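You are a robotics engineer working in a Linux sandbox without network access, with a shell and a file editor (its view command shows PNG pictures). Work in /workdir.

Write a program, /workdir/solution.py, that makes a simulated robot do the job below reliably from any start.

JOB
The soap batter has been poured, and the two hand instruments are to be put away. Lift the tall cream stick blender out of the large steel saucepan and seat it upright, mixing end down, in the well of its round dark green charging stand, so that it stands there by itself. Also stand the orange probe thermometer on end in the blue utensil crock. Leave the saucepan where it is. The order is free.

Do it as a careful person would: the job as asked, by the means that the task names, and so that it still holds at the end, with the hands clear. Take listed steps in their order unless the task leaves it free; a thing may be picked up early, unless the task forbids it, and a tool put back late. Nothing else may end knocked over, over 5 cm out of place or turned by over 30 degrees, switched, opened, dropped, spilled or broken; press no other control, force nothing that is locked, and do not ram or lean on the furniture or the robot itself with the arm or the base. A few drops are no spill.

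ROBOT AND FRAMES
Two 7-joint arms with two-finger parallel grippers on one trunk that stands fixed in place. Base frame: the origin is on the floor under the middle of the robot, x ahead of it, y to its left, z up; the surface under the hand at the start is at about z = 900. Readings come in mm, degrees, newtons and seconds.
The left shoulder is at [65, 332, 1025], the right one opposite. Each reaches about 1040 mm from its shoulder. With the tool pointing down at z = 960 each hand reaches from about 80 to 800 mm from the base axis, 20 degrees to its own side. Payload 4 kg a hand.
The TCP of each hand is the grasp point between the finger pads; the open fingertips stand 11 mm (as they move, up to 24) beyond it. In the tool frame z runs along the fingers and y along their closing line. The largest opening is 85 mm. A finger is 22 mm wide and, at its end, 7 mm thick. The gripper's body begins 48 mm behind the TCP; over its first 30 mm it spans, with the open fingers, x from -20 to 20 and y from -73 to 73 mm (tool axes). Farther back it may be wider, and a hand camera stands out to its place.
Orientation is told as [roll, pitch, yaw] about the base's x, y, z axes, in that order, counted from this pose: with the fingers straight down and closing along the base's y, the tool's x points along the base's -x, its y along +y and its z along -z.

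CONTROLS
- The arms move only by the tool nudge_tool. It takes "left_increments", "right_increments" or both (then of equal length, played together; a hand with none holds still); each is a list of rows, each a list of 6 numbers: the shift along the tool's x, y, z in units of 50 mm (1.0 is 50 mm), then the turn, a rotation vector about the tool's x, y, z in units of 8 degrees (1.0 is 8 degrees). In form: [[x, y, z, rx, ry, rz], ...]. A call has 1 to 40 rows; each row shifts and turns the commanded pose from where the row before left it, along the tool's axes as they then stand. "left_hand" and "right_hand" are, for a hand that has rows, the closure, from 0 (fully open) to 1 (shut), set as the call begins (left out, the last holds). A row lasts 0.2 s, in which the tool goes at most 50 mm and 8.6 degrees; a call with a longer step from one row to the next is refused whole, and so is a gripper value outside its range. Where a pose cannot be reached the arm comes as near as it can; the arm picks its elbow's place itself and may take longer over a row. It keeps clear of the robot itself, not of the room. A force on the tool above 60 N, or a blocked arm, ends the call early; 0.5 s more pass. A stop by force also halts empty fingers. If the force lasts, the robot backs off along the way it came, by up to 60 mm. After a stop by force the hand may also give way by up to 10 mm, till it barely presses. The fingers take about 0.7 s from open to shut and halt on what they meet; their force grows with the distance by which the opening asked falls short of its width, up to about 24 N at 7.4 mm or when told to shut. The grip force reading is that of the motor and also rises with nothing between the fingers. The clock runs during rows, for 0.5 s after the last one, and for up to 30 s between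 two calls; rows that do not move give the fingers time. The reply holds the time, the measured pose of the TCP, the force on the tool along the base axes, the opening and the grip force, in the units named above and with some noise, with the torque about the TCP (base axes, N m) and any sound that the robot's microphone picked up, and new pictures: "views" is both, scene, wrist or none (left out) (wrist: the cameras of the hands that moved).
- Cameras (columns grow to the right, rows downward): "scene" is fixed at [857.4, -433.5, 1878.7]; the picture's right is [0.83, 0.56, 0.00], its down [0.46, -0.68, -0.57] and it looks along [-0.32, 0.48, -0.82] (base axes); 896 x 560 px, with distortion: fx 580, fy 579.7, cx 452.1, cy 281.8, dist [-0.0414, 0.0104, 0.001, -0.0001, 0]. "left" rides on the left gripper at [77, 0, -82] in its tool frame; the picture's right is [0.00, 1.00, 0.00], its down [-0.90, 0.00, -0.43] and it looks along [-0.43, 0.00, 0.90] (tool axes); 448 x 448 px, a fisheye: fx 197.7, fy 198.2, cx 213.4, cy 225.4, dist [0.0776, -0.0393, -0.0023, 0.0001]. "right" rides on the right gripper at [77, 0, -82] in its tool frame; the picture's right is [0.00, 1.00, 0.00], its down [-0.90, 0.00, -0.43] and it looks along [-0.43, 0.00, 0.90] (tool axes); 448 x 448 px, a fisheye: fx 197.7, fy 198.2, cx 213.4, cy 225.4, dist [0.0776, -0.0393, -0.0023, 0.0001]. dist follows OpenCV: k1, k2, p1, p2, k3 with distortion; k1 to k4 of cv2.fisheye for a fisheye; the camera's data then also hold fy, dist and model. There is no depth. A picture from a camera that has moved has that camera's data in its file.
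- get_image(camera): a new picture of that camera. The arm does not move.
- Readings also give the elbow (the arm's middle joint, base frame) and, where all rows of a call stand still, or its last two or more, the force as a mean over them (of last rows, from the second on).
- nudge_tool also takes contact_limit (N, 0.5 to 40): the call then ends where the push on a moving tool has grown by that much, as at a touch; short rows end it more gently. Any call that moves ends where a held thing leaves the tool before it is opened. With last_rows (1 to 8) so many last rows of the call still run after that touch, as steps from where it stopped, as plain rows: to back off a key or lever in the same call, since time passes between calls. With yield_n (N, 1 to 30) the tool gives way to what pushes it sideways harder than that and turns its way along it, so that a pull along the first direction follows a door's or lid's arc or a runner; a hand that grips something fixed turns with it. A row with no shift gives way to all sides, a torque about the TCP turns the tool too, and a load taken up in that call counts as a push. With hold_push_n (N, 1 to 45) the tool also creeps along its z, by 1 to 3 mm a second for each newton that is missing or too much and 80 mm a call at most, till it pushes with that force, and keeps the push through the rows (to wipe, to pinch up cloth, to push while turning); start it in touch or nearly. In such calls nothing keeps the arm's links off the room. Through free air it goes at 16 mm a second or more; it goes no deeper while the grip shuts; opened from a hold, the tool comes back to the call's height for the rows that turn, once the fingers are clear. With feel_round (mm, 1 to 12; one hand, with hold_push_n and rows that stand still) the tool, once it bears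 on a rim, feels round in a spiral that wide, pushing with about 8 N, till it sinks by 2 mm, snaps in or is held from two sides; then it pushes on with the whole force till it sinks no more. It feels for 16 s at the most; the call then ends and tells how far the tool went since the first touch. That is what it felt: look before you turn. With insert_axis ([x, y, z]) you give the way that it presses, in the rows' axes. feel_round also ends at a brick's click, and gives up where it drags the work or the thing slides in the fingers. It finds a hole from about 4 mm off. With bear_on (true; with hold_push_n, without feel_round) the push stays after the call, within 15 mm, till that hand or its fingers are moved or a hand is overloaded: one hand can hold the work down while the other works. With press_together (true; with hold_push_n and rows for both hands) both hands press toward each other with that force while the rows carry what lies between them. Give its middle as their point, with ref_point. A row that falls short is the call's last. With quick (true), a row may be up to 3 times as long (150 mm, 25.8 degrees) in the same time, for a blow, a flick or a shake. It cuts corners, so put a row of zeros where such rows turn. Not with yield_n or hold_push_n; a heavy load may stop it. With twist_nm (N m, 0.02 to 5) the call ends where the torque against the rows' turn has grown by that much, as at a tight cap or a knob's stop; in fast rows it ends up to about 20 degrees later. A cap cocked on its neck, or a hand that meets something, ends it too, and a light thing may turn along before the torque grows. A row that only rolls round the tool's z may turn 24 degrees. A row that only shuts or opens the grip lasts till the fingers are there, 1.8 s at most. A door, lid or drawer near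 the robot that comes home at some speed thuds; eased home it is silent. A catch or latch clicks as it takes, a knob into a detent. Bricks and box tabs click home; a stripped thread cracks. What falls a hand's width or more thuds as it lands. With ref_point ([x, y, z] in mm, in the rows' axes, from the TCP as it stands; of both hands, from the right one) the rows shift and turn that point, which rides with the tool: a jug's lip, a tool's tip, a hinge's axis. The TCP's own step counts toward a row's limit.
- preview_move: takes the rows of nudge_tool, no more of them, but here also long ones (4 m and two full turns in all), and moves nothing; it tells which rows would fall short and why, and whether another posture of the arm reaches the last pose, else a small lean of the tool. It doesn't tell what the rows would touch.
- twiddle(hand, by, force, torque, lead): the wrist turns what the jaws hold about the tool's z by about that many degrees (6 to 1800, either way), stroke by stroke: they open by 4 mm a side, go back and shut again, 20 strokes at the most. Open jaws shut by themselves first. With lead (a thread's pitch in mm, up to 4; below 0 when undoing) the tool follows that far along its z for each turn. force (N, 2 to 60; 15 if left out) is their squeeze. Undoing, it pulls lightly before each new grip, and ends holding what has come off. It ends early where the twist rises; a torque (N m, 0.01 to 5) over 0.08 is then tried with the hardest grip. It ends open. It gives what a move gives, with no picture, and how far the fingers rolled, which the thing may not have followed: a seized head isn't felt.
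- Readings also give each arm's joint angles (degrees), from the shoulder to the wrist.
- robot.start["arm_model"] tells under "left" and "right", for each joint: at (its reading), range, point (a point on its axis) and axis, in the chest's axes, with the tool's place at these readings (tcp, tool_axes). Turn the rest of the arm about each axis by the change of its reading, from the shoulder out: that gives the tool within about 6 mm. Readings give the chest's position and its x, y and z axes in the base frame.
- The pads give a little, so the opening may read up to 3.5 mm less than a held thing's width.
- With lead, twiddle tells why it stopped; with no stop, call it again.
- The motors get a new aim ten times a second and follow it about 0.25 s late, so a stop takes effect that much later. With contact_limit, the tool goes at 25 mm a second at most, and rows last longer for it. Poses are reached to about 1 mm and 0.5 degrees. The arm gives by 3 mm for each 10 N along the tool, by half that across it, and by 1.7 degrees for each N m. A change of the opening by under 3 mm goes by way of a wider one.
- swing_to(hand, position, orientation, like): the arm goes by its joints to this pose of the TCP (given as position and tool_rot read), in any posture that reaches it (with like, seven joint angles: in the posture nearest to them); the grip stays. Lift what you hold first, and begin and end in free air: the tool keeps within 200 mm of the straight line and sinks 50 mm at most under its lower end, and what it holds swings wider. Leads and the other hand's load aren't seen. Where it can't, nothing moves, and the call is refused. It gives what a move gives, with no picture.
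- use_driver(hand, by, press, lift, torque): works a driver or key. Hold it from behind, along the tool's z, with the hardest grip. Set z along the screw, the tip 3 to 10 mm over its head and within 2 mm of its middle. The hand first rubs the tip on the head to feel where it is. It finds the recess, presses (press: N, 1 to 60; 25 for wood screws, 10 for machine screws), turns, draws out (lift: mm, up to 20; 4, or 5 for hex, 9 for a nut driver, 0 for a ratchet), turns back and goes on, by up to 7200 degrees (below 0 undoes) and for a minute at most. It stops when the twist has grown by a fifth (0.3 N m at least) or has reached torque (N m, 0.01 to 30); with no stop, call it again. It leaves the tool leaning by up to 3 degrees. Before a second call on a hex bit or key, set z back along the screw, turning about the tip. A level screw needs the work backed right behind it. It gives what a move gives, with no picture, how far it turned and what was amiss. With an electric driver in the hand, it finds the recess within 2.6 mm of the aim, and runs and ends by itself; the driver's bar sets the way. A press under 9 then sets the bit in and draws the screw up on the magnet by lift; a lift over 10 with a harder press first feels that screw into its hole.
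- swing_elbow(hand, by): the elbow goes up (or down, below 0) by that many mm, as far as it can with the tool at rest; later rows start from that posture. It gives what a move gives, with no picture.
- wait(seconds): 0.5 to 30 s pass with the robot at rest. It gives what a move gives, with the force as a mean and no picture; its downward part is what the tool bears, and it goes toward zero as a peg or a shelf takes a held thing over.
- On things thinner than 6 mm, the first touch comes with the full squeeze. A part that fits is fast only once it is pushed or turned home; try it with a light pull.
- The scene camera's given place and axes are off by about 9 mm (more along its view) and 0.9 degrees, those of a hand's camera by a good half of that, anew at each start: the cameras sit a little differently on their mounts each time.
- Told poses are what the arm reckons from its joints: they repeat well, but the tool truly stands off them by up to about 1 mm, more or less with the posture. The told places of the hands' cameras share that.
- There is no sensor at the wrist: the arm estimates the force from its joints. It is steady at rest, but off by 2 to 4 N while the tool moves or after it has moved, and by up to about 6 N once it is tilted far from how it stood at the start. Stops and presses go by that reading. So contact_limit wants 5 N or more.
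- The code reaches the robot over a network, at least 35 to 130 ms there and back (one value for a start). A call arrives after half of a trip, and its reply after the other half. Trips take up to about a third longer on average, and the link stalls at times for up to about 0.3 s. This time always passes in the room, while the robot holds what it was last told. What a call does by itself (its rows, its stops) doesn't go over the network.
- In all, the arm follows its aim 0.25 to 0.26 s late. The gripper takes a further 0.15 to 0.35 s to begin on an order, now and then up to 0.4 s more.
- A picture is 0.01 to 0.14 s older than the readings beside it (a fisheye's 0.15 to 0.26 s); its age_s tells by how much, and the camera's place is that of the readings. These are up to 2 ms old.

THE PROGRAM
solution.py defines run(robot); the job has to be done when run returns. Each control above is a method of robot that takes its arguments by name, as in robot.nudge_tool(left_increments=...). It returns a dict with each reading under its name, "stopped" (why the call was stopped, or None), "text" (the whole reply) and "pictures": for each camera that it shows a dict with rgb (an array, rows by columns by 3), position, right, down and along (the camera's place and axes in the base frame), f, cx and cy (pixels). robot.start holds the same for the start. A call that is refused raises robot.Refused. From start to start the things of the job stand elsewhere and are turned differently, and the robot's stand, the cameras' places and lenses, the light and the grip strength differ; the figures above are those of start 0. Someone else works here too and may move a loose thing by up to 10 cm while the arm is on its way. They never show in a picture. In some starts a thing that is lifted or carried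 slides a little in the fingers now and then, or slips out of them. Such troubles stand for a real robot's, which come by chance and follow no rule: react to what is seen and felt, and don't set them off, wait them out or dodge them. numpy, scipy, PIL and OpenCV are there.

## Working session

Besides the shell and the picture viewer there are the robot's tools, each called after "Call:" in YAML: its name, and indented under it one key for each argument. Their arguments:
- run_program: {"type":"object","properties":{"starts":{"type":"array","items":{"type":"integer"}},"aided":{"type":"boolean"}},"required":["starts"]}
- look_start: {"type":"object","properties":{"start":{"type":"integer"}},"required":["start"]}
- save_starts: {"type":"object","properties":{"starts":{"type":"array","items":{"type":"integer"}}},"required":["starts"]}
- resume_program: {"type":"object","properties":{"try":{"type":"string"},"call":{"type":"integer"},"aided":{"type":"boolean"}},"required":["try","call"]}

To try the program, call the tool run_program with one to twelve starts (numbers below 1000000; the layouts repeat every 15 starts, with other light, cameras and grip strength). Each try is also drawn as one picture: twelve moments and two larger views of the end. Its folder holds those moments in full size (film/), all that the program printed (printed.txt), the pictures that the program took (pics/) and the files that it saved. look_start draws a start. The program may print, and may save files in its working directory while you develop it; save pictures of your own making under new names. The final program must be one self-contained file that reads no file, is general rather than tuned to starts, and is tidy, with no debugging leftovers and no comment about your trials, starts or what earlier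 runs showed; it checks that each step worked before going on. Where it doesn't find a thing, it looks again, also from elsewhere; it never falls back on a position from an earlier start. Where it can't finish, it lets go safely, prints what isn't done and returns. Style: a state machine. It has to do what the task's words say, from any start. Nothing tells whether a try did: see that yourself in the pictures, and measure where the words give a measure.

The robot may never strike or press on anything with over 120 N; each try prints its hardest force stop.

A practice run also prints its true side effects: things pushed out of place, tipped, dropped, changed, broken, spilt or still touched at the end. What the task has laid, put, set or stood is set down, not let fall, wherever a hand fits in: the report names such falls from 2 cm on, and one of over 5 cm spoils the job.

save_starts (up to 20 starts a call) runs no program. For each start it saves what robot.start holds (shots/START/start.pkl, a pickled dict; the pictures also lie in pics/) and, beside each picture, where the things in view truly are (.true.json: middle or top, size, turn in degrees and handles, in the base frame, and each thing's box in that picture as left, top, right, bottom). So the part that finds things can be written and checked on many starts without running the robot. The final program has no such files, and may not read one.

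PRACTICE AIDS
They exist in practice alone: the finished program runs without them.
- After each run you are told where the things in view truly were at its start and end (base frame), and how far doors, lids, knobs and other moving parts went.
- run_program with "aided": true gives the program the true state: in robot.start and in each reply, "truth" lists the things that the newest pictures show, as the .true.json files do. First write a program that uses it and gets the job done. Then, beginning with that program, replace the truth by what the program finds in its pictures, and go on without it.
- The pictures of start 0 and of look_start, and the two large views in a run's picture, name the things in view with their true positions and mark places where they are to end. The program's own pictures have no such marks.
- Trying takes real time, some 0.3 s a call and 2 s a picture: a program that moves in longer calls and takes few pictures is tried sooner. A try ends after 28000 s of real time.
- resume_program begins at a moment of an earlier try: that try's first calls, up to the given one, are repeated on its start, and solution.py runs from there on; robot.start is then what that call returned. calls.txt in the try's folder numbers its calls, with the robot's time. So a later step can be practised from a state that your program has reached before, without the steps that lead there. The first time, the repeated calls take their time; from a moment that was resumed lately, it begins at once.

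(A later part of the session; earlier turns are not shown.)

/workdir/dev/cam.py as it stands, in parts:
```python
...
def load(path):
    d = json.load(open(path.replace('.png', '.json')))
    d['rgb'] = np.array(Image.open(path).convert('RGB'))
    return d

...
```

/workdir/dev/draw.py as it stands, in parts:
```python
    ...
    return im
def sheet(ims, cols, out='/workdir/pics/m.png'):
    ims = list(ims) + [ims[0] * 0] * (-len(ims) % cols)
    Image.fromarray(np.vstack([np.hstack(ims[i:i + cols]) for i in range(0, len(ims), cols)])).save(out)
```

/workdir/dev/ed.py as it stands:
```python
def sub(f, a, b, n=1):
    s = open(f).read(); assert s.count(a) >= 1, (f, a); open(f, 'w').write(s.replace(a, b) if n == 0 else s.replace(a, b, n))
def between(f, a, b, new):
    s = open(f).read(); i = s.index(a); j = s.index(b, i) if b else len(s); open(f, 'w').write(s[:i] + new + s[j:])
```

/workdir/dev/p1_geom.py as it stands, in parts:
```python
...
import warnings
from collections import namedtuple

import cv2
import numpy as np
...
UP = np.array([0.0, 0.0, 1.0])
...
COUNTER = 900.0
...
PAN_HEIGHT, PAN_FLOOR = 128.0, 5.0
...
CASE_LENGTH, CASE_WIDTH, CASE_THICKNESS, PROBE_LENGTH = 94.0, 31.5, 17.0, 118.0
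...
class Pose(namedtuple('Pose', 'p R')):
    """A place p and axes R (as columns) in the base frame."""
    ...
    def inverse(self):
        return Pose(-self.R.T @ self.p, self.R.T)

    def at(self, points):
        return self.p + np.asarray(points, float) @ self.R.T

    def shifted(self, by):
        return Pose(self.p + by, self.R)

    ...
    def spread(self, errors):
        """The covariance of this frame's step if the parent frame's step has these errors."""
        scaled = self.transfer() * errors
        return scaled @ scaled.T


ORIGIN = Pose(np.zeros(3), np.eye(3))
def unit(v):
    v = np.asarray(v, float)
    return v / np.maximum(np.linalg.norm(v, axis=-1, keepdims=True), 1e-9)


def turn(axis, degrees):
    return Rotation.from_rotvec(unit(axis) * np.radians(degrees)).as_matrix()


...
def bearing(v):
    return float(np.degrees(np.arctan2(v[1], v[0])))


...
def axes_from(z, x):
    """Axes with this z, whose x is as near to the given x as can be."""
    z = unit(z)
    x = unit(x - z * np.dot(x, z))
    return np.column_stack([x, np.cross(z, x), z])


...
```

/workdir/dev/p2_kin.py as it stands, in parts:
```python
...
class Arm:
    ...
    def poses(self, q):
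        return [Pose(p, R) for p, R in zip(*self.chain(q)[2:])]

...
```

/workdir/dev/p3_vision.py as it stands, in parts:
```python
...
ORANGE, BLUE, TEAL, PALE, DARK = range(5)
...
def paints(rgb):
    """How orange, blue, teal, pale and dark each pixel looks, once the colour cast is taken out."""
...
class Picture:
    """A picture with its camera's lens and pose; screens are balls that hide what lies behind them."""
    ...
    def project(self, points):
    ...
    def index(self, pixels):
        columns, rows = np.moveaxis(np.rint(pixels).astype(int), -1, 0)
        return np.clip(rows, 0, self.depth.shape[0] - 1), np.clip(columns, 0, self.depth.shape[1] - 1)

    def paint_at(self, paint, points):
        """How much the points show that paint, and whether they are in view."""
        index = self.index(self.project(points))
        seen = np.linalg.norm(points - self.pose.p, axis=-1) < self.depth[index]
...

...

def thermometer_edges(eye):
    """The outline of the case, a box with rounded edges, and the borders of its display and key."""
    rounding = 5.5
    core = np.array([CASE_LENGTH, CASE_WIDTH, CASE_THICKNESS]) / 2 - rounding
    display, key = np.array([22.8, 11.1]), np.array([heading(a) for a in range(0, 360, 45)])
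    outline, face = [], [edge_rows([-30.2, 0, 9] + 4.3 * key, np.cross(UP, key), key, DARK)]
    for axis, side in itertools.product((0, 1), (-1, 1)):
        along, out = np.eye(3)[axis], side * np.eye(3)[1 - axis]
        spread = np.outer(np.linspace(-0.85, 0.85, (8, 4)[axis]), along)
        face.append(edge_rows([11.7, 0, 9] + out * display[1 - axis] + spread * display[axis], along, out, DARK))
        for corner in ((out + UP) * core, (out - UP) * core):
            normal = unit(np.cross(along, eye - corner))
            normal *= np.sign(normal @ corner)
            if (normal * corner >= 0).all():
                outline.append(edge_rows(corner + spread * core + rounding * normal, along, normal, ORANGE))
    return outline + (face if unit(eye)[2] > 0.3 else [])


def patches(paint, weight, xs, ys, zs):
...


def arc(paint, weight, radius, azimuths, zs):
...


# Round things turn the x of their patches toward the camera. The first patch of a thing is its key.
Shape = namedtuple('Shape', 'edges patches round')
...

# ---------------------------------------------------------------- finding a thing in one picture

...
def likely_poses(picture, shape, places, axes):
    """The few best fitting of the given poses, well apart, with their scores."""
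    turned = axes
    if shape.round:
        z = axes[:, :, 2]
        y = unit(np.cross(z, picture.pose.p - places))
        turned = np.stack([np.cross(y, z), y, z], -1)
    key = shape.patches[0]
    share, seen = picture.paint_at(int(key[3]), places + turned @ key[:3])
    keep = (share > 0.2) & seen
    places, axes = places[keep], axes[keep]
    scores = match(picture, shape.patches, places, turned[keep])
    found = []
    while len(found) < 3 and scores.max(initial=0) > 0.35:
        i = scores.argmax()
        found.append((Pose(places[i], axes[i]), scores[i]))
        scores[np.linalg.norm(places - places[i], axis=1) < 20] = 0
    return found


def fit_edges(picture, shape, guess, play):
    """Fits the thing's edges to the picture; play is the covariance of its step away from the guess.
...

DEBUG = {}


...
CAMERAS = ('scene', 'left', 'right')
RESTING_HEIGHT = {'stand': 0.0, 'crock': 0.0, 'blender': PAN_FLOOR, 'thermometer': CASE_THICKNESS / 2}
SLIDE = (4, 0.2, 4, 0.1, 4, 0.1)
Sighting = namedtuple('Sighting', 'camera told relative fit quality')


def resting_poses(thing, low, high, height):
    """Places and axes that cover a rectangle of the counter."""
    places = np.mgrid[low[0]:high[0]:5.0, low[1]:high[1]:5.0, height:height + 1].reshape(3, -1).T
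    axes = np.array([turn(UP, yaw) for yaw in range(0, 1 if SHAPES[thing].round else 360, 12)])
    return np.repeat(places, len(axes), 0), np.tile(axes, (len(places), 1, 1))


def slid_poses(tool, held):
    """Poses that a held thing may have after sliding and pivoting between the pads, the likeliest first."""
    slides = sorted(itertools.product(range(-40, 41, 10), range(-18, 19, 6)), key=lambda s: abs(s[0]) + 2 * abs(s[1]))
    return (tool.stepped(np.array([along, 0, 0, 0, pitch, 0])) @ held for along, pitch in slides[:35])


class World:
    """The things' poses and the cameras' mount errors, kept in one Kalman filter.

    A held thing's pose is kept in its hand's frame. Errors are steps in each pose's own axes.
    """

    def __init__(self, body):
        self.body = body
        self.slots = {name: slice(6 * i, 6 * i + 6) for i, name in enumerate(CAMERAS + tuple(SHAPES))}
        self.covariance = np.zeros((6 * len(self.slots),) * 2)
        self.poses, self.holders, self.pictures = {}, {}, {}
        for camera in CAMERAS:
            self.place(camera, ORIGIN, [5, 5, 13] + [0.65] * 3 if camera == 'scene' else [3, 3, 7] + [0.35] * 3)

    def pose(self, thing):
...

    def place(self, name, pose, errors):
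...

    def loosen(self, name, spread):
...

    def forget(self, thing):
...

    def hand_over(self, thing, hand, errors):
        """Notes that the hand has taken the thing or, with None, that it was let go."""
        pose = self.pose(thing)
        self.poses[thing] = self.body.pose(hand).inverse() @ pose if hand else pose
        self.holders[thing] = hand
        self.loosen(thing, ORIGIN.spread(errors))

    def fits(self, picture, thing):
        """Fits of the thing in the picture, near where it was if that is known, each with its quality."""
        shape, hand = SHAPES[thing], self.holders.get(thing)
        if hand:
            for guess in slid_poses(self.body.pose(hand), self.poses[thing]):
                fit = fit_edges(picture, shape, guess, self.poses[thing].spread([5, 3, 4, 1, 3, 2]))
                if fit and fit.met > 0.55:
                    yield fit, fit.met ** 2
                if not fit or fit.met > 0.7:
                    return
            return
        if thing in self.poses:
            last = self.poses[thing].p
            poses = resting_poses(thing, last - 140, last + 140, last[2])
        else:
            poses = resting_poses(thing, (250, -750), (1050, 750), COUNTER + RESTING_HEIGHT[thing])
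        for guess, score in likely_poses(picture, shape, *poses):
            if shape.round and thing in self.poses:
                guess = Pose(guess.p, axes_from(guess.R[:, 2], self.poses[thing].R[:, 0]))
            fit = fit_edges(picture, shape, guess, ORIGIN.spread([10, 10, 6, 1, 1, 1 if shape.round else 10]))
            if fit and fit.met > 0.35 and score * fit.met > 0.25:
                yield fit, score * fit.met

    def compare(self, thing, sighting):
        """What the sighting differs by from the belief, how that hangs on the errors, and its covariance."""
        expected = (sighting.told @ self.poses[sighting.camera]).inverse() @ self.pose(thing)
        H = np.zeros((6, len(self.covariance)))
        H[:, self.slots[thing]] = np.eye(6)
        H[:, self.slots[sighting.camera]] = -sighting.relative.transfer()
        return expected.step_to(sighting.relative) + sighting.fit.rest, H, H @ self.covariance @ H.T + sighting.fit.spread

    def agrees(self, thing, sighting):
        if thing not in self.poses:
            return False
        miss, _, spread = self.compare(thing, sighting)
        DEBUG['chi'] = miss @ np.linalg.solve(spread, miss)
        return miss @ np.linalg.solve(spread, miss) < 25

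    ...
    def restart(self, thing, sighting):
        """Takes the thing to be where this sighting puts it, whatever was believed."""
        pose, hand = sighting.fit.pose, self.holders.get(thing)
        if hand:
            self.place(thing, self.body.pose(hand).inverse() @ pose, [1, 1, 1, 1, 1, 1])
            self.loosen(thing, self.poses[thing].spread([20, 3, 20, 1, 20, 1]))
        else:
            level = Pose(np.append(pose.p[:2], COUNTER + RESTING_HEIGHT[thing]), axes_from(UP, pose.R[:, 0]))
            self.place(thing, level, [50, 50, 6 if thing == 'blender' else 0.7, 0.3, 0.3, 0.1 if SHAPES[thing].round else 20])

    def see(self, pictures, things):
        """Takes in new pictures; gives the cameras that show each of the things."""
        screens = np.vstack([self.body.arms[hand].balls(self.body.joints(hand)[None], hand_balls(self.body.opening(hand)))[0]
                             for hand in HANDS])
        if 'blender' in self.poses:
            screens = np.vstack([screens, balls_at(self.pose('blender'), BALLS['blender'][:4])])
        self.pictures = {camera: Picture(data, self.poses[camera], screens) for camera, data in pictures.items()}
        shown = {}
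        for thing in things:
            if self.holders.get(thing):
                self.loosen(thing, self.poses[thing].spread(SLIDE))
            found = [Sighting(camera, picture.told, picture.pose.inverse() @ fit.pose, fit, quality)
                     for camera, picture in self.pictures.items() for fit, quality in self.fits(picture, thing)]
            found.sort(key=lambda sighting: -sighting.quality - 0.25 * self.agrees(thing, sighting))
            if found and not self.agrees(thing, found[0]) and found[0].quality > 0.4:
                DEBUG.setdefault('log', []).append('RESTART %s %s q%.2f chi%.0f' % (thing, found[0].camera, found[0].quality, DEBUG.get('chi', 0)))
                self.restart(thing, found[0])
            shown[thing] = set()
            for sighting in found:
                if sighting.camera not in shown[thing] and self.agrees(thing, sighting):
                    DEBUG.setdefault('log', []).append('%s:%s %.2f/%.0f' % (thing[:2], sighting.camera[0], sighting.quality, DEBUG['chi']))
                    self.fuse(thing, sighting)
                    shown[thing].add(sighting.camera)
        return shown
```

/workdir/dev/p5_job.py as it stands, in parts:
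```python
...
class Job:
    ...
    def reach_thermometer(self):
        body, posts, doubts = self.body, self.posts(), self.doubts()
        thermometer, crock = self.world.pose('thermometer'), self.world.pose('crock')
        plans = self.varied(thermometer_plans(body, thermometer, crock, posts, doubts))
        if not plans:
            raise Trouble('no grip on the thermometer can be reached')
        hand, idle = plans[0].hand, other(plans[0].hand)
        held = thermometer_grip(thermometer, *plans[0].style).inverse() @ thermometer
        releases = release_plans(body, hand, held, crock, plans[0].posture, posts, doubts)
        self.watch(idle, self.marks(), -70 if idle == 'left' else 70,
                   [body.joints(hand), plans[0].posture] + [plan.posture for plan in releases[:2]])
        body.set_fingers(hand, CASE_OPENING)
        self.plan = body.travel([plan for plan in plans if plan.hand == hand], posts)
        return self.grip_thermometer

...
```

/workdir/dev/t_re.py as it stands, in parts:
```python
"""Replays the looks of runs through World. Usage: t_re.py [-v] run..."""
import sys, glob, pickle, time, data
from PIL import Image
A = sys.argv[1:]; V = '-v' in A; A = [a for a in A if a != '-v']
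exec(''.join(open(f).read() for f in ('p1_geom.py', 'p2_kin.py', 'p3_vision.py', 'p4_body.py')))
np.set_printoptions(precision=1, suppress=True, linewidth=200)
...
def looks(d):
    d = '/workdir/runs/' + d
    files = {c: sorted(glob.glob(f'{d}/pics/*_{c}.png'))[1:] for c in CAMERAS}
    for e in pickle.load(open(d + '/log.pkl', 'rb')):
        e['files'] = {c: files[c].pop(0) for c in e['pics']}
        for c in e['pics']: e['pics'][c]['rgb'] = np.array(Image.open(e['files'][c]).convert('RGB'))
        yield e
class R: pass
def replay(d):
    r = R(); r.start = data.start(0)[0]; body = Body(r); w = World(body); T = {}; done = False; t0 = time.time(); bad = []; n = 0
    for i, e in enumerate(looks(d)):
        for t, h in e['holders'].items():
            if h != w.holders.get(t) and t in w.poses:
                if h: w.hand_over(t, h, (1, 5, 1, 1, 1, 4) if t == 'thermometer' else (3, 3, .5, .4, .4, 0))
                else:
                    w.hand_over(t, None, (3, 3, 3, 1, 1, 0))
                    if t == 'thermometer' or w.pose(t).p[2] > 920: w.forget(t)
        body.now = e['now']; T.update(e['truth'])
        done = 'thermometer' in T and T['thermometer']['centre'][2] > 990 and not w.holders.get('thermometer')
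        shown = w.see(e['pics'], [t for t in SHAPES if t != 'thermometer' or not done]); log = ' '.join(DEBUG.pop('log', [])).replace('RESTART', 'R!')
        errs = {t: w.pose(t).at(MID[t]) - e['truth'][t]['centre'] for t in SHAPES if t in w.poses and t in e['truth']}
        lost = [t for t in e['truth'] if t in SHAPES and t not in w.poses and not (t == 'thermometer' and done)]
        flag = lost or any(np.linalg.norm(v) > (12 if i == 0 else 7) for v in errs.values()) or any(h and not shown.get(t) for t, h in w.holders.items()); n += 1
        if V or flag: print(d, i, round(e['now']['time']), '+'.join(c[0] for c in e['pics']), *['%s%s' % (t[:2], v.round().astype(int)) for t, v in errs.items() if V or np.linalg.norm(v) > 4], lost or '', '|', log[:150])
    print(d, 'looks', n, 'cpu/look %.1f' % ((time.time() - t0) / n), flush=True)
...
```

```bash
cd /workdir/dev; cp p3_vision.py p3_old.py; python3 - <<'E'
from ed import *
f = 'p3_vision.py'
sub(f, '''def thermometer_edges(eye):
    """The outline of the case, a box with rounded edges, and the borders of its display and key."""
    rounding = 5.5
    core = np.array([CASE_LENGTH, CASE_WIDTH, CASE_THICKNESS]) / 2 - rounding
''', '''def case_edges(eye, width, height, face_up):
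    """The outline of the thermometer's case, a box with rounded edges, and the borders of its display and key."""
    rounding = 5.5
    core = np.array([CASE_LENGTH, width, height]) / 2 - rounding
''')
sub(f, "return outline + (face if unit(eye)[2] > 0.3 else [])", "return outline + (face if face_up and unit(eye)[2] > 0.3 else [])")
between(f, '# Round things turn the x', '# ---------------------------------------------------------------- finding a thing', '''def blank_case(width, height):
    """The thermometer lying so that its display is not on top."""
    top, inner = [height / 2], width / 2 - 6
    return Shape(partial(case_edges, width=width, height=height, face_up=False), np.vstack([
        patches(ORANGE, 0.1, [10], [0], top), patches(ORANGE, 0.8, range(-40, 41, 16), [-inner, inner], top),
        patches(ORANGE, -0.4, [-35, 0, 35], [-inner - 14, inner + 14], top),
        patches(ORANGE, -0.4, [-57, 57], [-inner, inner], top)]), height / 2, 'blank')


# A shape is one way in which a thing may rest, with the height of its frame over the counter. Its first patch is
# its key. A round one turns the x of its patches toward the camera; a blank one looks the same from both ends.
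Shape = namedtuple('Shape', 'edges patches height kind')
SHAPES = {
    'stand': [Shape(stand_edges, np.vstack([
        arc(TEAL, 0.1, 48, [0], [30]), arc(TEAL, 0.5, 49, range(-90, 91, 30), [12, 28]),
        arc(TEAL, 0.4, 38, range(105, 256, 30), [36]), arc(TEAL, -0.6, 65, [-110, -90, -70, 70, 90, 110], [14]),
        arc(TEAL, -0.4, 54, range(120, 241, 30), [46])]), 0.0, 'round')],
    'crock': [Shape(crock_edges, np.vstack([
        arc(BLUE, 0.1, 58, [0], [135]), arc(BLUE, 0.5, 55, range(-60, 61, 30), [30, 85]),
        arc(BLUE, 0.4, 58, range(-60, 61, 20), [145]), arc(BLUE, -0.5, 70, [-90, 90], [60, 100, 140]),
        arc(BLUE, -0.7, 48, range(-60, 61, 30), [166])]), 0.0, 'round')],
    'blender': [Shape(blender_edges, np.vstack([
        arc(TEAL, 0.4, 21, [0, -40, 40], [352]), arc(TEAL, 0.25, 23, [-40, 0, 40], [193]),
        arc(PALE, 0.35, 22, [-30, 30], [212, 235, 260, 310, 330]), arc(TEAL, -0.6, 22, [-30, 0, 30], [212, 332]),
        patches(TEAL, -0.4, [0], [-33, 33], [193, 352])]), PAN_FLOOR, 'round')],
    'thermometer': [Shape(partial(case_edges, width=CASE_WIDTH, height=CASE_THICKNESS, face_up=True), np.vstack([
        patches(ORANGE, 0.1, [-20], [0], [8]), patches(ORANGE, 0.45, [-41, -31, -20], [-9, 9], [8]),
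        patches(ORANGE, 0.2, [40], [-9, 0, 9], [8]), patches(ORANGE, 0.2, [-5, 10, 25], [-14, 14], [7]),
        patches(DARK, 0.3, [-6, 11, 28], [-6, 6], [9]), patches(DARK, -0.3, [-41, -20, 40], [-8, 8], [8]),
        patches(ORANGE, -0.6, [-6, 11, 28], [-6, 6], [9]), patches(ORANGE, -0.25, [-35, 0, 35], [-27, 27], [9]),
        patches(ORANGE, -0.2, [-60, 60], [-8, 8], [9])]), CASE_THICKNESS / 2, 'marked'),
        blank_case(CASE_WIDTH, CASE_THICKNESS), blank_case(CASE_THICKNESS, CASE_WIDTH)]}


''')
sub(f, "    if shape.round:\n        z = axes", "    if shape.kind == 'round':\n        z = axes")
sub('p1_geom.py', 'from collections import namedtuple\n', 'from collections import namedtuple\nfrom functools import partial\n')
sub(f, '''DEBUG = {}
''', '''def probe_strength(picture, pose):
    """How plainly a thin line runs on from the front of a case that has this pose."""
    points = pose.at(np.mgrid[57:140:3.0, -8:9:1.0, 0:1].reshape(3, -1).T)
    pixels = picture.project(points).astype(np.float32).reshape(-1, 17, 2)
    light = np.log(cv2.remap(picture.rgb.mean(-1), pixels, None, cv2.INTER_LINEAR) + 12)
    ridge = np.minimum(np.abs(light[:, 5:-5] - light[:, :-10]), np.abs(light[:, 5:-5] - light[:, 10:]))
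    seen = picture.paint_at(0, points)[1].reshape(-1, 17).all(1)
    return np.minimum(ridge[seen], 0.2).mean(0).max() if seen.sum() > 8 else 0.04


DEBUG = {}
''')
between(f, "RESTING_HEIGHT = ", "class World:", '''SLIDE = (4, 0.2, 4, 0.1, 4, 0.1)
END_FOR_END = Pose(np.zeros(3), np.diag([-1.0, -1.0, 1.0]))
Sighting = namedtuple('Sighting', 'camera told relative shape fit quality')


def resting_poses(shape, low, high, height):
    """Places and axes that cover a rectangle of the counter."""
    places = np.mgrid[low[0]:high[0]:5.0, low[1]:high[1]:5.0, height:height + 1].reshape(3, -1).T
    axes = np.array([turn(UP, yaw) for yaw in range(0, {'round': 1, 'blank': 180, 'marked': 360}[shape.kind], 12)])
    return np.repeat(places, len(axes), 0), np.tile(axes, (len(places), 1, 1))


def slid_poses(tool, held, thing):
    """Poses that a held thing may have after sliding and pivoting between the pads, the likeliest first."""
    shifts, lengthwise = (range(-100, 11, 10), held.R[:, 2]) if thing == 'blender' else (range(-30, 31, 10), held.R[:, 0])
    slides = sorted(itertools.product(shifts, range(-18, 19, 6)), key=lambda s: abs(s[0]) + 5 * abs(s[1]))
    return (tool @ Pose(np.zeros(3), turn([0, 1, 0], pitch)) @ held.shifted(shift * lengthwise) for shift, pitch in slides[:50])


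''')
sub(f, "self.poses, self.holders, self.pictures = {}, {}, {}", "self.poses, self.shapes, self.holders, self.pictures = {}, {}, {}, {}")
between(f, "    def fits(self", "    def compare(", '''    def held_fits(self, picture, thing):
        """Fits of a held thing in the picture, each with its shape and quality."""
        shape, held = self.shapes[thing], self.poses[thing]
        for guess in slid_poses(self.body.pose(self.holders[thing]), held, thing):
            fit = fit_edges(picture, shape, guess, held.spread([5, 3, 4, 1, 3, 2]))
            if fit and fit.met > 0.55:
                yield shape, fit, fit.met ** 2
            if not fit or fit.met > 0.7:
                return

    def resting_fits(self, picture, thing):
        """Fits of a thing that stands or lies, near where it was if that is known."""
        last = self.poses.get(thing)
        low, high = (last.p - 140, last.p + 140) if last else ((250, -750), (1050, 750))
        guesses = [(self.shapes[thing], last, 0.6)] if last else []
        for shape in SHAPES[thing] if thing in self.handled else SHAPES[thing][:1]:
            height = last.p[2] if last and shape.kind == 'round' else COUNTER + shape.height
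            found = likely_poses(picture, shape, *resting_poses(shape, low, high, height))
            guesses += [(shape, guess, score) for guess, score in found]
        for shape, guess, score in guesses:
            if last and shape.kind == 'round':
                guess = Pose(guess.p, axes_from(guess.R[:, 2], last.R[:, 0]))
            play = ORIGIN.spread([10, 10, 6, 1, 1, 1 if shape.kind == 'round' else 10])
            fit = fit_edges(picture, shape, guess, play)
            if fit and shape.kind == 'blank':
                lead = probe_strength(picture, fit.pose) - probe_strength(picture, fit.pose @ END_FOR_END)
                DEBUG.setdefault('lead', []).append((round(lead, 3), round(bearing(fit.pose.R[:, 0]))))
                if lead + 0.04 * fit.pose.R[:, 0] @ self.handled[thing] < 0:
                    fit = fit_edges(picture, shape, fit.pose @ END_FOR_END, play)
            if fit and fit.met > 0.35 and score * fit.met > 0.25:
                yield shape, fit, score * fit.met

''')
sub(f, '''        if thing not in self.poses:
            return False
        miss, _''', '''        if thing not in self.poses or sighting.shape is not self.shapes[thing]:
            return False
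        miss, _''')
between(f, "        pose, hand = sighting.fit.pose", "    def see(", '''        pose, shape, hand = sighting.fit.pose, sighting.shape, self.holders.get(thing)
        self.shapes[thing] = shape
        if hand:
            self.place(thing, self.body.pose(hand).inverse() @ pose, [1, 1, 1, 1, 1, 1])
            self.loosen(thing, self.poses[thing].spread([20, 3, 20, 1, 20, 1]))
        else:
            level = Pose(np.append(pose.p[:2], COUNTER + shape.height), axes_from(UP, pose.R[:, 0]))
            self.place(thing, level, [50, 50, 6 if thing == 'blender' else 0.7, 0.3, 0.3, 0.1 if shape.kind == 'round' else 20])

''')
sub(f, '''            found = [Sighting(camera, picture.told, picture.pose.inverse() @ fit.pose, fit, quality)
                     for camera, picture in self.pictures.items() for fit, quality in self.fits(picture, thing)]
''', '''            fits = self.held_fits if self.holders.get(thing) else self.resting_fits
            found = [Sighting(camera, picture.told, picture.pose.inverse() @ fit.pose, shape, fit, quality)
                     for camera, picture in self.pictures.items() for shape, fit, quality in fits(picture, thing)]
            DEBUG.setdefault('found', {})[thing] = found
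''')
sub(f, "self.poses, self.shapes, self.holders, self.pictures = {}, {}, {}, {}", "self.poses, self.shapes, self.holders, self.pictures = {}, {}, {}, {}\n        self.handled = {}  # for each thing that a hand has held, the way its x last pointed")
sub(f, "        self.holders[thing] = hand\n", "        self.holders[thing], self.handled[thing] = hand, pose.R[:, 0]\n")
sub(f, "'RESTART %s %s q%.2f chi%.0f' % (thing, found[0].camera,", "'RESTART %s%d %s q%.2f chi%.0f' % (thing[:2], [s is found[0].shape for s in SHAPES[thing]].index(True), found[0].camera,")
E
(python3 t_re.py 012_start2 012_start1 012_start3 > /tmp/a.txt 2>&1 & python3 t_re.py 012_start7 012_start6 012_start4 009_start1 > /tmp/b.txt 2>&1; wait); cat /tmp/a.txt /tmp/b.txt
```

```text
012_start2 16 138 s+l+r th[-9 -2 -1]  | st:s 0.91/1 st:r 0.86/2 cr:r 0.89/10 cr:s 0.77/1 cr:l 0.28/2 bl:s 0.85/0 bl:l 0.36/2 th:r 1.04/25 th:s 0.95/19
012_start2 17 160 r+s th[-8 -2 -1]  | st:s 0.91/1 cr:s 0.80/0 bl:s 0.83/0 th:s 0.85/17 th:r 0.43/24
012_start2 44 382 s+l+r cr[15 37  0]  | st:s 0.76/0 st:r 0.65/5 R! cr0 right q0.96 chi72 cr:r 0.96/3 bl:r 0.69/0 bl:s 0.54/1
012_start2 45 388 r+s cr[12 32  0]  | st:s 0.79/2 st:r 0.59/5 cr:r 0.96/8 bl:r 0.64/0 bl:s 0.54/1
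012_start2 46 411 s+l+r cr[  -8 -177    0] ['blender'] | st:r 0.94/2 st:s 0.82/1 th:s 0.88/2
012_start2 looks 47 cpu/look 0.6
012_start1 looks 21 cpu/look 0.7
012_start3 looks 17 cpu/look 0.8
012_start7 1 30 r+s bl[-3  6 -7]  | st:s 0.70/2 st:r 0.54/2 cr:s 0.74/1 bl:s 0.79/2 th:r 0.87/3 th:s 0.80/2
012_start7 2 34 r bl[-4  6 -7] th[-7 94  0]  | st:r 0.65/2 R! th0 right q0.74 chi5387 th:r 0.74/1
012_start7 3 39 s+l+r bl[-3  6 -8]  | st:s 0.78/2 st:r 0.78/3 st:l 0.38/10 cr:s 0.49/0 cr:l 0.31/3 bl:s 0.81/2 R! th0 right q1.01 chi4015 th:r 1.01/2 th:s 0.77/1
012_start7 4 60 r+s bl[-3  7 -8]  | st:r 0.76/5 st:s 0.75/2 cr:s 0.63/1 bl:s 0.81/1 th:r 0.94/3 th:s 0.75/0
012_start7 5 64 r bl[-3  7 -8]  | st:r 0.61/4 th:r 0.88/1
012_start7 6 67 r bl[-3  7 -8]  | st:r 0.66/2 th:r 0.96/2
012_start7 7 80 s+l+r bl[-3  6 -7]  | st:s 0.77/2 st:r 0.69/0 cr:r 0.80/13 cr:s 0.78/2 bl:s 0.78/1 R! th0 right q0.91 chi450 th:r 0.91/0 th:s 0.91/0
012_start7 8 97 r+s bl[-3  7 -7]  | st:r 0.76/4 st:s 0.75/2 cr:s 0.70/0 bl:s 0.78/1 th:r 1.06/0 th:s 0.90/0
012_start7 9 101 r bl[-3  7 -7]  | st:r 0.63/5 th:r 1.05/1
012_start7 10 104 r bl[-3  7 -7]  | st:r 0.77/1 th:r 1.05/2
012_start7 11 118 s+l+r th[  8 -62  -7]  | st:r 0.75/1 st:s 0.74/2 st:l 0.38/5 cr:s 0.75/4 cr:r 0.63/8 cr:l 0.36/7 bl:s 0.80/1 bl:l 0.37/14
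012_start7 12 129 s+l+r th[  8 -62  -7]  | st:r 0.72/1 st:s 0.70/2 cr:s 0.82/4 cr:r 0.57/6 bl:s 0.75/1 bl:l 0.40/1
012_start7 13 140 s+l+r th[  8 -62  -7]  | st:r 0.74/5 st:s 0.68/1 cr:r 0.92/2 cr:s 0.82/3 bl:s 0.79/1 bl:r 0.73/3 bl:l 0.38/1
012_start7 14 147 s+l+r th[  9 -62  -7]  | st:r 0.76/4 st:s 0.72/1 st:l 0.35/2 cr:r 0.92/1 cr:s 0.71/3 bl:s 0.75/1 bl:r 0.70/2
012_start7 15 156 s+l+r th[  9 -62  -7]  | st:s 0.72/1 st:r 0.71/4 st:l 0.36/2 cr:s 0.71/3 cr:r 0.42/9 bl:r 0.82/2 bl:s 0.74/1
012_start7 16 176 l+s th[  9 -62  -7]  | st:s 0.81/1 cr:s 0.71/3 bl:s 0.72/1 bl:l 0.65/2
012_start7 17 180 l th[  9 -62  -7]  | bl:l 0.56/1
012_start7 18 184 l th[  9 -62  -7]  | bl:l 0.72/2
012_start7 19 192 s+l+r th[  9 -62  -7]  | st:r 0.80/13 st:s 0.70/1 cr:r 0.94/10 cr:s 0.74/2 bl:s 0.60/1 bl:l 0.56/0 bl:r 0.42/23
012_start7 20 203 r+s th[  9 -62  -7]  | st:r 0.81/7 st:s 0.75/2 cr:r 0.94/7 cr:s 0.35/3 bl:s 0.65/7 bl:r 0.59/2
012_start7 21 209 r+s th[  9 -62  -7]  | st:s 0.71/1 st:r 0.63/7 cr:r 0.97/5 cr:s 0.38/9 bl:r 0.73/1 bl:s 0.51/1
012_start7 22 216 r+s th[  9 -62  -6]  | st:s 0.76/2 st:r 0.57/4 cr:r 0.94/4 bl:r 0.84/1 bl:s 0.55/1
012_start7 23 224 s+l+r th[  9 -62  -6]  | st:s 0.75/2 st:r 0.59/4 st:l 0.35/2 cr:r 0.94/3 cr:s 0.35/3 bl:r 0.84/1 bl:s 0.76/0 bl:l 0.63/2
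012_start7 24 232 s+l+r th[  9 -62  -6]  | st:s 0.71/2 st:r 0.57/3 cr:r 0.97/5 cr:s 0.35/3 bl:s 0.89/0 bl:r 0.84/2
012_start7 25 239 s+l+r th[ 10 -62  -6]  | st:r 0.73/4 st:s 0.66/2 cr:r 0.97/6 cr:s 0.32/2 bl:s 0.89/0 bl:r 0.67/1
012_start7 26 253 s+l+r th[ 10 -62  -6]  | st:r 0.78/3 st:s 0.75/2 cr:r 0.99/2 cr:s 0.35/4 bl:s 0.80/0 bl:r 0.70/1 bl:l 0.30/4
012_start7 27 261 s+l+r th[ 10 -62  -6]  | st:s 0.73/2 st:r 0.67/1 st:l 0.26/2 cr:r 0.80/5 cr:s 0.35/2 bl:s 0.79/0 bl:r 0.77/1 bl:l 0.30/4
012_start7 looks 28 cpu/look 0.8
012_start6 looks 25 cpu/look 0.6
012_start4 looks 17 cpu/look 0.7
009_start1 looks 29 cpu/look 0.8
```

```bash
cd /workdir/dev; python3 - <<'E'
from ed import *
sub('t_re.py', '''    for e in pickle.load(open(d + '/log.pkl', 'rb')):
''', '''    before = open(d + '/trace.txt').read().split('      look ')
    for e, b in zip(pickle.load(open(d + '/log.pkl', 'rb')), before):
        e['before'] = b
''')
sub('t_re.py', '''        for t, h in e['holders'].items():
''', '''        for t in ('thermometer', 'blender'):
            if 'lift_' + t in e['before'] and not e['holders'].get(t) and t in w.poses: w.hand_over(t, None, (1,) * 6); w.forget(t)
        for t, h in e['holders'].items():
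''')
sub('t_re.py', "        errs = {", "        if V: log += ' ' + str(DEBUG.pop('lead', '')) + str([(s.camera[0], [x is s.shape for x in SHAPES['thermometer']].index(True), round(float(s.quality), 2)) for s in DEBUG['found']['thermometer']])\n        errs = {")
sub('t_re.py', "log[:150]", "re.sub(r'(st|cr|bl):. \\S+ ?', '', log).replace('np.float32', '').replace('np.float64', '')[:330] if V else log[:150]")
sub('t_re.py', "import sys,", "import re, sys,")
E
python3 t_re.py -v 012_start7 | sed 's/st\[[^]]*\] cr\[[^]]*\] //' | sed -n '8,18p;24,29p'; python3 t_re.py -v 012_start2 | sed 's/st\[[^]]*\] cr\[[^]]*\] //' | sed -n '2,5p;17,32p'
```

```text
012_start7 7 80 s+l+r bl[-3  6 -7] th[-1 -1 -1]  | R! th0 right q0.97 chi1 th:r 0.97/0 th:s 0.73/0 [((0.034), 78), ((-0.019), 136), ((-0.079), 78), ((0.008), 73), ((-0.019), 123), ((0.023), 84), ((-0.052), 77), ((-0.015), 35), ((-0.005), 43), ((-0.036), 78), ((-0.019), 77), ((0.007), 108)][('r', 0, 0.97), ('s', 0, 0.73), ('r', 2, 0.63), ('r', 2, 0.51), ('s', 1, 0.5), ('s', 2, 0.
012_start7 8 97 r+s bl[-3  7 -7] th[-1  0 -1]  | th:r 1.06/0 th:s 0.90/0 [((-0.086), 77), ((-0.058), 76), ((-0.014), 130), ((-0.058), 77), ((-0.073), 76), ((-0.06), 76), ((0.023), 75), ((0.095), 101), ((-0.063), 135), ((0.048), 77), ((-0.023), 129), ((0.056), 82)][('r', 0, 1.06), ('s', 0, 0.9), ('s', 0, 0.57), ('r', 0, 0.57), ('r', 1, 0.69), ('r', 2, 0.5), ('s', 0, 0.41), ('s'
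012_start7 9 101 r bl[-3  7 -7] th[-1  0  0]  | th:r 1.05/1 [((-0.176), 77), ((0.021), 26), ((-0.081), 77), ((-0.071), 77), ((-0.076), 77)][('r', 0, 1.05), ('r', 0, 0.55), ('r', 1, 0.61), ('r', 2, 0.36), ('r', 2, 0.35), ('r', 2, 0.33)]
012_start7 10 104 r bl[-3  7 -7] th[-1 -1  0]  | th:r 1.05/2 [((-0.194), 77), ((-0.194), 77), ((-0.081), 77), ((-0.027), 77), ((-0.163), 77)][('r', 0, 1.05), ('r', 0, 0.59), ('r', 1, 0.57), ('r', 1, 0.37), ('r', 2, 0.35), ('r', 2, 0.31), ('r', 2, 0.28)]
012_start7 11 118 s+l+r bl[ 0 -1  0] th[-1 -2  0]  | R! th2 right q0.82 chi13 th:r 0.82/0 th:s 0.73/0 [((-0.042), 50), ((0.013), 122), ((0.012), 43), ((-0.048), 50), ((0.069), 99), ((0.009), 48), ((-0.012), 125), ((0.007), 31), ((-0.024), 176), ((-0.063), 50), ((-0.017), 51), ((-0.062), 50), ((-0.096), 51), ((-0.033), 52), ((-0.12), 50)][('r', 2, 0.82), ('s', 2, 0.73), ('r', 1, 0.
012_start7 12 129 s+l+r bl[ 0 -1 -1] th[-1 -3  0]  | th:r 0.82/0 th:s 0.71/0 [((0.036), -130), ((-0.027), 50), ((0.011), 127), ((0.025), 50), ((0.021), 122), ((-0.033), 50), ((0.093), 96), ((0.096), -129), ((-0.062), 51), ((-0.015), 52), ((-0.073), 51), ((-0.097), 51), ((-0.112), 51), ((-0.037), 51)][('r', 2, 0.82), ('s', 2, 0.71), ('s', 2, 0.6), ('r', 2, 0.55), ('s', 1, 0.7), ('r
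012_start7 13 140 s+l+r bl[-1 -1  0] th[-1 -3  0]  | th:s 0.72/0 th:r 0.57/4 [((0.008), -130), ((-0.006), 50), ((-0.003), 131), ((0.021), 49), ((-0.019), 43), ((0.093), 96), ((0.014), 122), ((0.139), -129), ((0.015), 58), ((-0.078), 51), ((-0.027), 52), ((0.004), 63), ((-0.142), 50), ((-0.12), 50)][('s', 2, 0.72), ('s', 2, 0.6), ('r', 2, 0.57), ('r', 2, 0.5), ('s', 1, 0.7), ('r', 
012_start7 14 147 s+l+r bl[ 0 -1  0] th[-1 -2  0]  | th:s 0.70/0 th:r 0.61/3 th:l 0.40/4 [((0.046), -130), ((-0.05), 50), ((0.002), 131), ((0.04), 56), ((-0.045), 50), ((0.039), 58), ((0.082), 96), ((0.097), -129), ((-0.111), 51), ((-0.115), 53), ((0.062), 89), ((0.002), 44), ((0.005), 60), ((0.023), 78), ((0.151), -132), ((-0.106), 49), ((-0.021), 52), ((-0.07), 49), ((-0.16), 49
012_start7 15 156 s+l+r bl[-1  0  0] th[ 0 -2  0]  | th:r 0.73/1 th:s 0.70/0 th:l 0.68/2 [((0.049), -130), ((-0.051), 50), ((0.017), 51), ((0.033), 121), ((0.017), 48), ((-0.047), 50), ((0.082), 94), ((0.113), -129), ((0.005), 44), ((-0.145), 50), ((-0.007), 48), ((-0.114), 51), ((-0.12), 52), ((0.032), 73), ((0.186), -130), ((-0.072), 50), ((-0.053), 51), ((-0.076), 50), ((-0.187
012_start7 16 176 l+s bl[-1  0  0] th[ 0 -2  0]  | th:s 0.70/0 [((0.079), -130), ((-0.075), 50), ((-0.006), 131), ((0.039), 54), ((0.02), 122), ((-0.078), 50), ((0.02), 107)][('s', 2, 0.7), ('s', 2, 0.6), ('s', 1, 0.7)]
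012_start7 17 180 l bl[-1  0  1] th[ 0 -2  0]  | []
012_start7 23 224 s+l+r bl[0 0 1] th[ 0 -3  0]  | th:s 0.70/1 th:r 0.67/1 [((0.029), -130), ((-0.032), 49), ((0.005), 123), ((0.019), 46), ((-0.031), 50), ((0.05), 96), ((0.001), 123), ((0.04), -129), ((-0.034), 51), ((0.024), 63), ((-0.038), 54), ((0.005), 75), ((-0.039), 51), ((-0.023), 52)][('s', 2, 0.7), ('r', 2, 0.67), ('s', 2, 0.6), ('r', 2, 0.6), ('s', 1, 0.7), ('r', 2, 
012_start7 24 232 s+l+r bl[ 0 -1  1] th[ 0 -3  0]  | th:s 0.70/1 th:r 0.67/1 [((0.046), -130), ((-0.044), 50), ((-0.012), 132), ((0.055), 50), ((0.02), 123), ((-0.043), 50), ((0.052), 95), ((0.026), -129), ((-0.029), 51), ((0.026), 63), ((-0.035), 55), ((-0.026), 51), ((0.006), 76), ((-0.019), 51)][('s', 2, 0.7), ('r', 2, 0.67), ('s', 2, 0.6), ('r', 2, 0.6), ('s', 1, 0.7), ('r', 2
012_start7 25 239 s+l+r bl[ 0 -1  1] th[ 0 -3  0]  | th:s 0.70/1 th:r 0.51/3 [((0.042), -130), ((-0.04), 49), ((-0.006), 132), ((0.076), 49), ((0.018), 123), ((-0.04), 50), ((0.055), 95), ((0.144), -128), ((-0.005), 62), ((-0.071), 52), ((-0.104), 51), ((-0.013), 75), ((-0.152), 50), ((-0.021), 32)][('s', 2, 0.7), ('s', 2, 0.6), ('r', 2, 0.51), ('r', 2, 0.45), ('s', 1, 0.7), ('r',
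012_start7 26 253 s+l+r bl[0 0 1] th[ 0 -3  0]  | th:s 0.70/1 th:r 0.57/2 [((0.035), -130), ((-0.032), 50), ((-0.016), 132), ((0.003), 49), ((-0.037), 50), ((0.05), 95), ((0.012), 122), ((0.018), -129), ((-0.062), 47), ((0.004), 41), ((-0.073), 33), ((0.065), 50), ((0.152), -128), ((-0.07), 58), ((-0.093), 52), ((-0.088), 51), ((0.003), 60), ((-0.158), 52), ((-0.14), 50)][('s',
012_start7 27 261 s+l+r bl[0 0 1] th[ 0 -3  0]  | th:s 0.70/1 th:r 0.67/1 [((0.029), -130), ((-0.028), 49), ((-0.005), 128), ((0.021), 47), ((0.018), 124), ((-0.029), 50), ((0.046), 95), ((0.023), -129), ((-0.058), 48), ((0.004), 39), ((-0.037), 38), ((0.06), 50), ((0.165), -129), ((-0.047), 50), ((-0.045), 51), ((-0.033), 51), ((0.0), 65), ((-0.012), 67), ((-0.166), 51)][('s',
012_start7 looks 28 cpu/look 1.5
012_start2 1 28 r+s bl[ 2 -3  1] th[-3  2 -1]  | th:s 0.76/0 th:r 0.41/7 [('s', 0, 0.76), ('s', 0, 0.54), ('s', 0, 0.66), ('r', 0, 0.41), ('r', 0, 0.38), ('s', 0, 0.47)]
012_start2 2 32 r bl[ 2 -3  1] th[-3  2 -1]  | th:r 0.25/1 [('r', 0, 0.25)]
012_start2 3 37 s+l+r bl[-4  1  0] th[-1  2 -1]  | th:s 0.83/0 th:r 0.51/1 [('s', 0, 0.83), ('s', 0, 0.55), ('r', 0, 0.51), ('r', 0, 0.42), ('s', 0, 0.43)]
012_start2 4 46 r+s bl[-4  1  0] th[-1  2 -1]  | th:s 0.80/0 th:r 0.42/1 [('s', 0, 0.8), ('s', 0, 0.55), ('r', 0, 0.42), ('s', 0, 0.57)]
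012_start2 16 138 s+l+r bl[-1  0  2] th[-1  0  0]  | R! th0 right q1.06 chi2 th:r 1.06/2 th:s 0.84/2 [((-0.093), 114), ((0.03), 157), ((-0.026), 108), ((-0.021), 112), ((-0.0), 107), ((-0.075), 114), ((-0.169), 115), ((-0.011), 64), ((0.124), 160), ((-0.041), 127), ((-0.097), 115), ((-0.047), 108)][('r', 0, 1.06), ('s', 0, 0.84), ('s', 1, 0.71), ('s', 2, 0.63), ('r', 1, 0.59), ('r
012_start2 17 160 r+s bl[-1  0  2] th[-1  0 -1]  | th:s 0.80/1 th:r 0.50/1 [((-0.059), 114), ((-0.05), 113), ((0.066), 132), ((-0.019), 22), ((-0.072), 114), ((-0.023), 147), ((-0.007), 112)][('s', 0, 0.8), ('s', 0, 0.6), ('r', 0, 0.5), ('r', 0, 0.48), ('s', 0, 0.62), ('s', 1, 0.6), ('s', 0, 0.52), ('r', 1, 0.33), ('s', 2, 0.32)]
012_start2 18 165 r bl[-1  0  2] th[ 0 -1 -1]  | R! th0 right q0.66 chi3368 th:r 0.66/1 [((0.042), 112), ((0.072), 113), ((-0.012), 156), ((0.041), 120), ((0.056), 112), ((0.043), 142)][('r', 0, 0.66)]
012_start2 19 170 s+l+r bl[-1  1  2] th[ 0  0 -1]  | th:s 0.81/2 th:r 0.63/0 [((0.005), 112), ((-0.01), 113), ((0.067), 112), ((0.04), 144), ((0.067), 120), ((0.059), 140), ((-0.017), 25)][('s', 0, 0.81), ('r', 0, 0.63), ('s', 0, 0.59), ('r', 0, 0.54), ('s', 2, 0.65), ('s', 0, 0.45), ('s', 0, 0.4), ('r', 2, 0.35)]
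012_start2 20 181 r+s bl[-1  1  2] th[ 0  0 -1]  | th:s 0.81/2 th:r 0.47/1 [((0.046), 113), ((0.065), 126), ((-0.018), 19), ((-0.047), 113), ((-0.029), 97), ((-0.026), 113), ((0.016), 113)][('s', 0, 0.81), ('s', 0, 0.56), ('r', 0, 0.47), ('s', 2, 0.72), ('s', 1, 0.6), ('r', 0, 0.32), ('s', 0, 0.55), ('s', 0, 0.4), ('s', 2, 0.27), ('s', 1, 0.26)]
012_start2 21 186 r bl[-1  1  2] th[ 0  0 -1]  | th:r 0.40/1 [((-0.027), 112), ((-0.044), 112), ((-0.002), 113)][('r', 0, 0.4), ('r', 0, 0.39), ('r', 2, 0.38), ('r', 1, 0.3)]
012_start2 22 191 s+l+r bl[-1  1  2] th[ 0  0 -1]  | th:s 0.84/2 th:r 0.47/1 [((0.051), 113), ((0.011), 147), ((-0.019), 93), ((0.097), 113), ((-0.018), 111), ((0.027), 161), ((0.01), 125), ((0.014), 120), ((-0.018), 24)][('s', 0, 0.84), ('s', 0, 0.6), ('r', 0, 0.47), ('s', 2, 0.7), ('s', 1, 0.66), ('s', 0, 0.55), ('s', 2, 0.37)]
012_start2 23 214 l+s bl[-1  0  2] th[0 0 0]  | th:l 0.86/9 th:s 0.73/1 [((-0.053), 113), ((-0.03), 106), ((0.022), 113), ((-0.014), 113), ((-0.027), 107), ((-0.007), 113), ((0.054), 115)][('l', 0, 0.86), ('s', 0, 0.73), ('s', 0, 0.56), ('l', 0, 0.48), ('s', 2, 0.68), ('s', 1, 0.58), ('l', 1, 0.58), ('s', 0, 0.54), ('l', 2, 0.42), ('s', 0, 0.32), ('s', 1, 0.27)]
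012_start2 24 220 l bl[-1  0  1] th[0 0 0]  | th:l 0.98/4 [((-0.158), 113), ((-0.129), 113), ((-0.06), 113)][('l', 0, 0.98), ('l', 0, 0.54), ('l', 1, 0.54), ('l', 2, 0.47), ('l', 2, 0.34)]
012_start2 25 223 l bl[-1  0  1] th[0 0 0]  | th:l 0.89/2 [((-0.166), 113), ((0.122), 150), ((-0.028), 113)][('l', 0, 0.89), ('l', 0, 0.48), ('l', 1, 0.48), ('l', 0, 0.41)]
012_start2 26 244 s+l+r bl[-2  0  1] th[-1  0  0]  | R! th0 left q0.85 chi3 th:l 0.85/4 th:s 0.73/1 [((0.009), 139), ((-0.011), 96), ((-0.001), 88), ((-0.002), 112), ((0.119), 128), ((0.091), 113), ((-0.03), 113), ((0.006), 66), ((0.003), 114), ((0.05), 112), ((0.067), 131), ((0.037), 139), ((-0.028), 119), ((0.044), 130)][('l', 0, 0.85), ('s', 0, 0.73), ('s', 2, 0.64), ('r', 2, 0
012_start2 27 263 l+s bl[-2  0  1] th[-1  0  0]  | th:s 0.51/1 [((0.087), 143)][('s', 0, 0.51), ('s', 0, 0.52)]
012_start2 28 267 l bl[-1  0  1] th[-1  0  0]  | []
012_start2 29 270 l bl[-1  0  1] th[-1  0  0]  | []
012_start2 30 278 s+l+r bl[ 0 -2  1] th[-1  0  0]  | R! bl0 scene q0.73 chi149 th:s 0.47/0 [('s', 0, 0.47)]
012_start2 31 289 r+s bl[0 1 1] th[-1  0  0]  | R! bl0 right q0.90 chi31 th:s 0.44/0 [((0.033), 133)][('s', 0, 0.44), ('s', 0, 0.44)]
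```

```bash
cd /workdir/dev; cat > /tmp/q.py <<'E'
import sys; sys.argv = ['x']; __name__ = 'q'
exec(open('t_re.py').read())
import os
ims = []
for d in sorted(os.path.basename(p) for p in glob.glob('/workdir/runs/0*') if os.path.exists(p + '/trace.txt') and '007' not in p):
    n = 0
    for e in looks(d):
        if 'grip_thermometer' in e['before'] or 0 < n < 3:
            n += 1
            if n > 3: break
            c = [c for c in e['pics'] if c != 'scene'][0]; P = {k: Pose(*v) for k, v in e['poses'].items()}
            pic = Picture(e['pics'][c], P[c], np.zeros((0, 4))); th = P['thermometer']
            if n == 1:
                g = np.mgrid[30:200:1.0, -40:41:1.0, 0:1].reshape(3, -1).T
                px = pic.project(th.at(g)).astype(np.float32).reshape(-1, 81, 2)
                im = cv2.remap(e['pics'][c]['rgb'], px, None, cv2.INTER_LINEAR); dk = cv2.remap(pic.paints[DARK].astype(np.float32), px, None, cv2.INTER_LINEAR)
                im = np.vstack([im, np.repeat((dk * 255).astype(np.uint8)[..., None], 3, -1)]); im = cv2.resize(im, None, fx=1.6, fy=1.6)
                cv2.putText(im, d[4:], (2, 12), 0, 0.45, (255, 255, 0)); ims.append(im)
Image.fromarray(np.hstack(ims)).save('/workdir/pics/m.png')
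E
python3 - < /tmp/q.py
```

```text
(no output)
```

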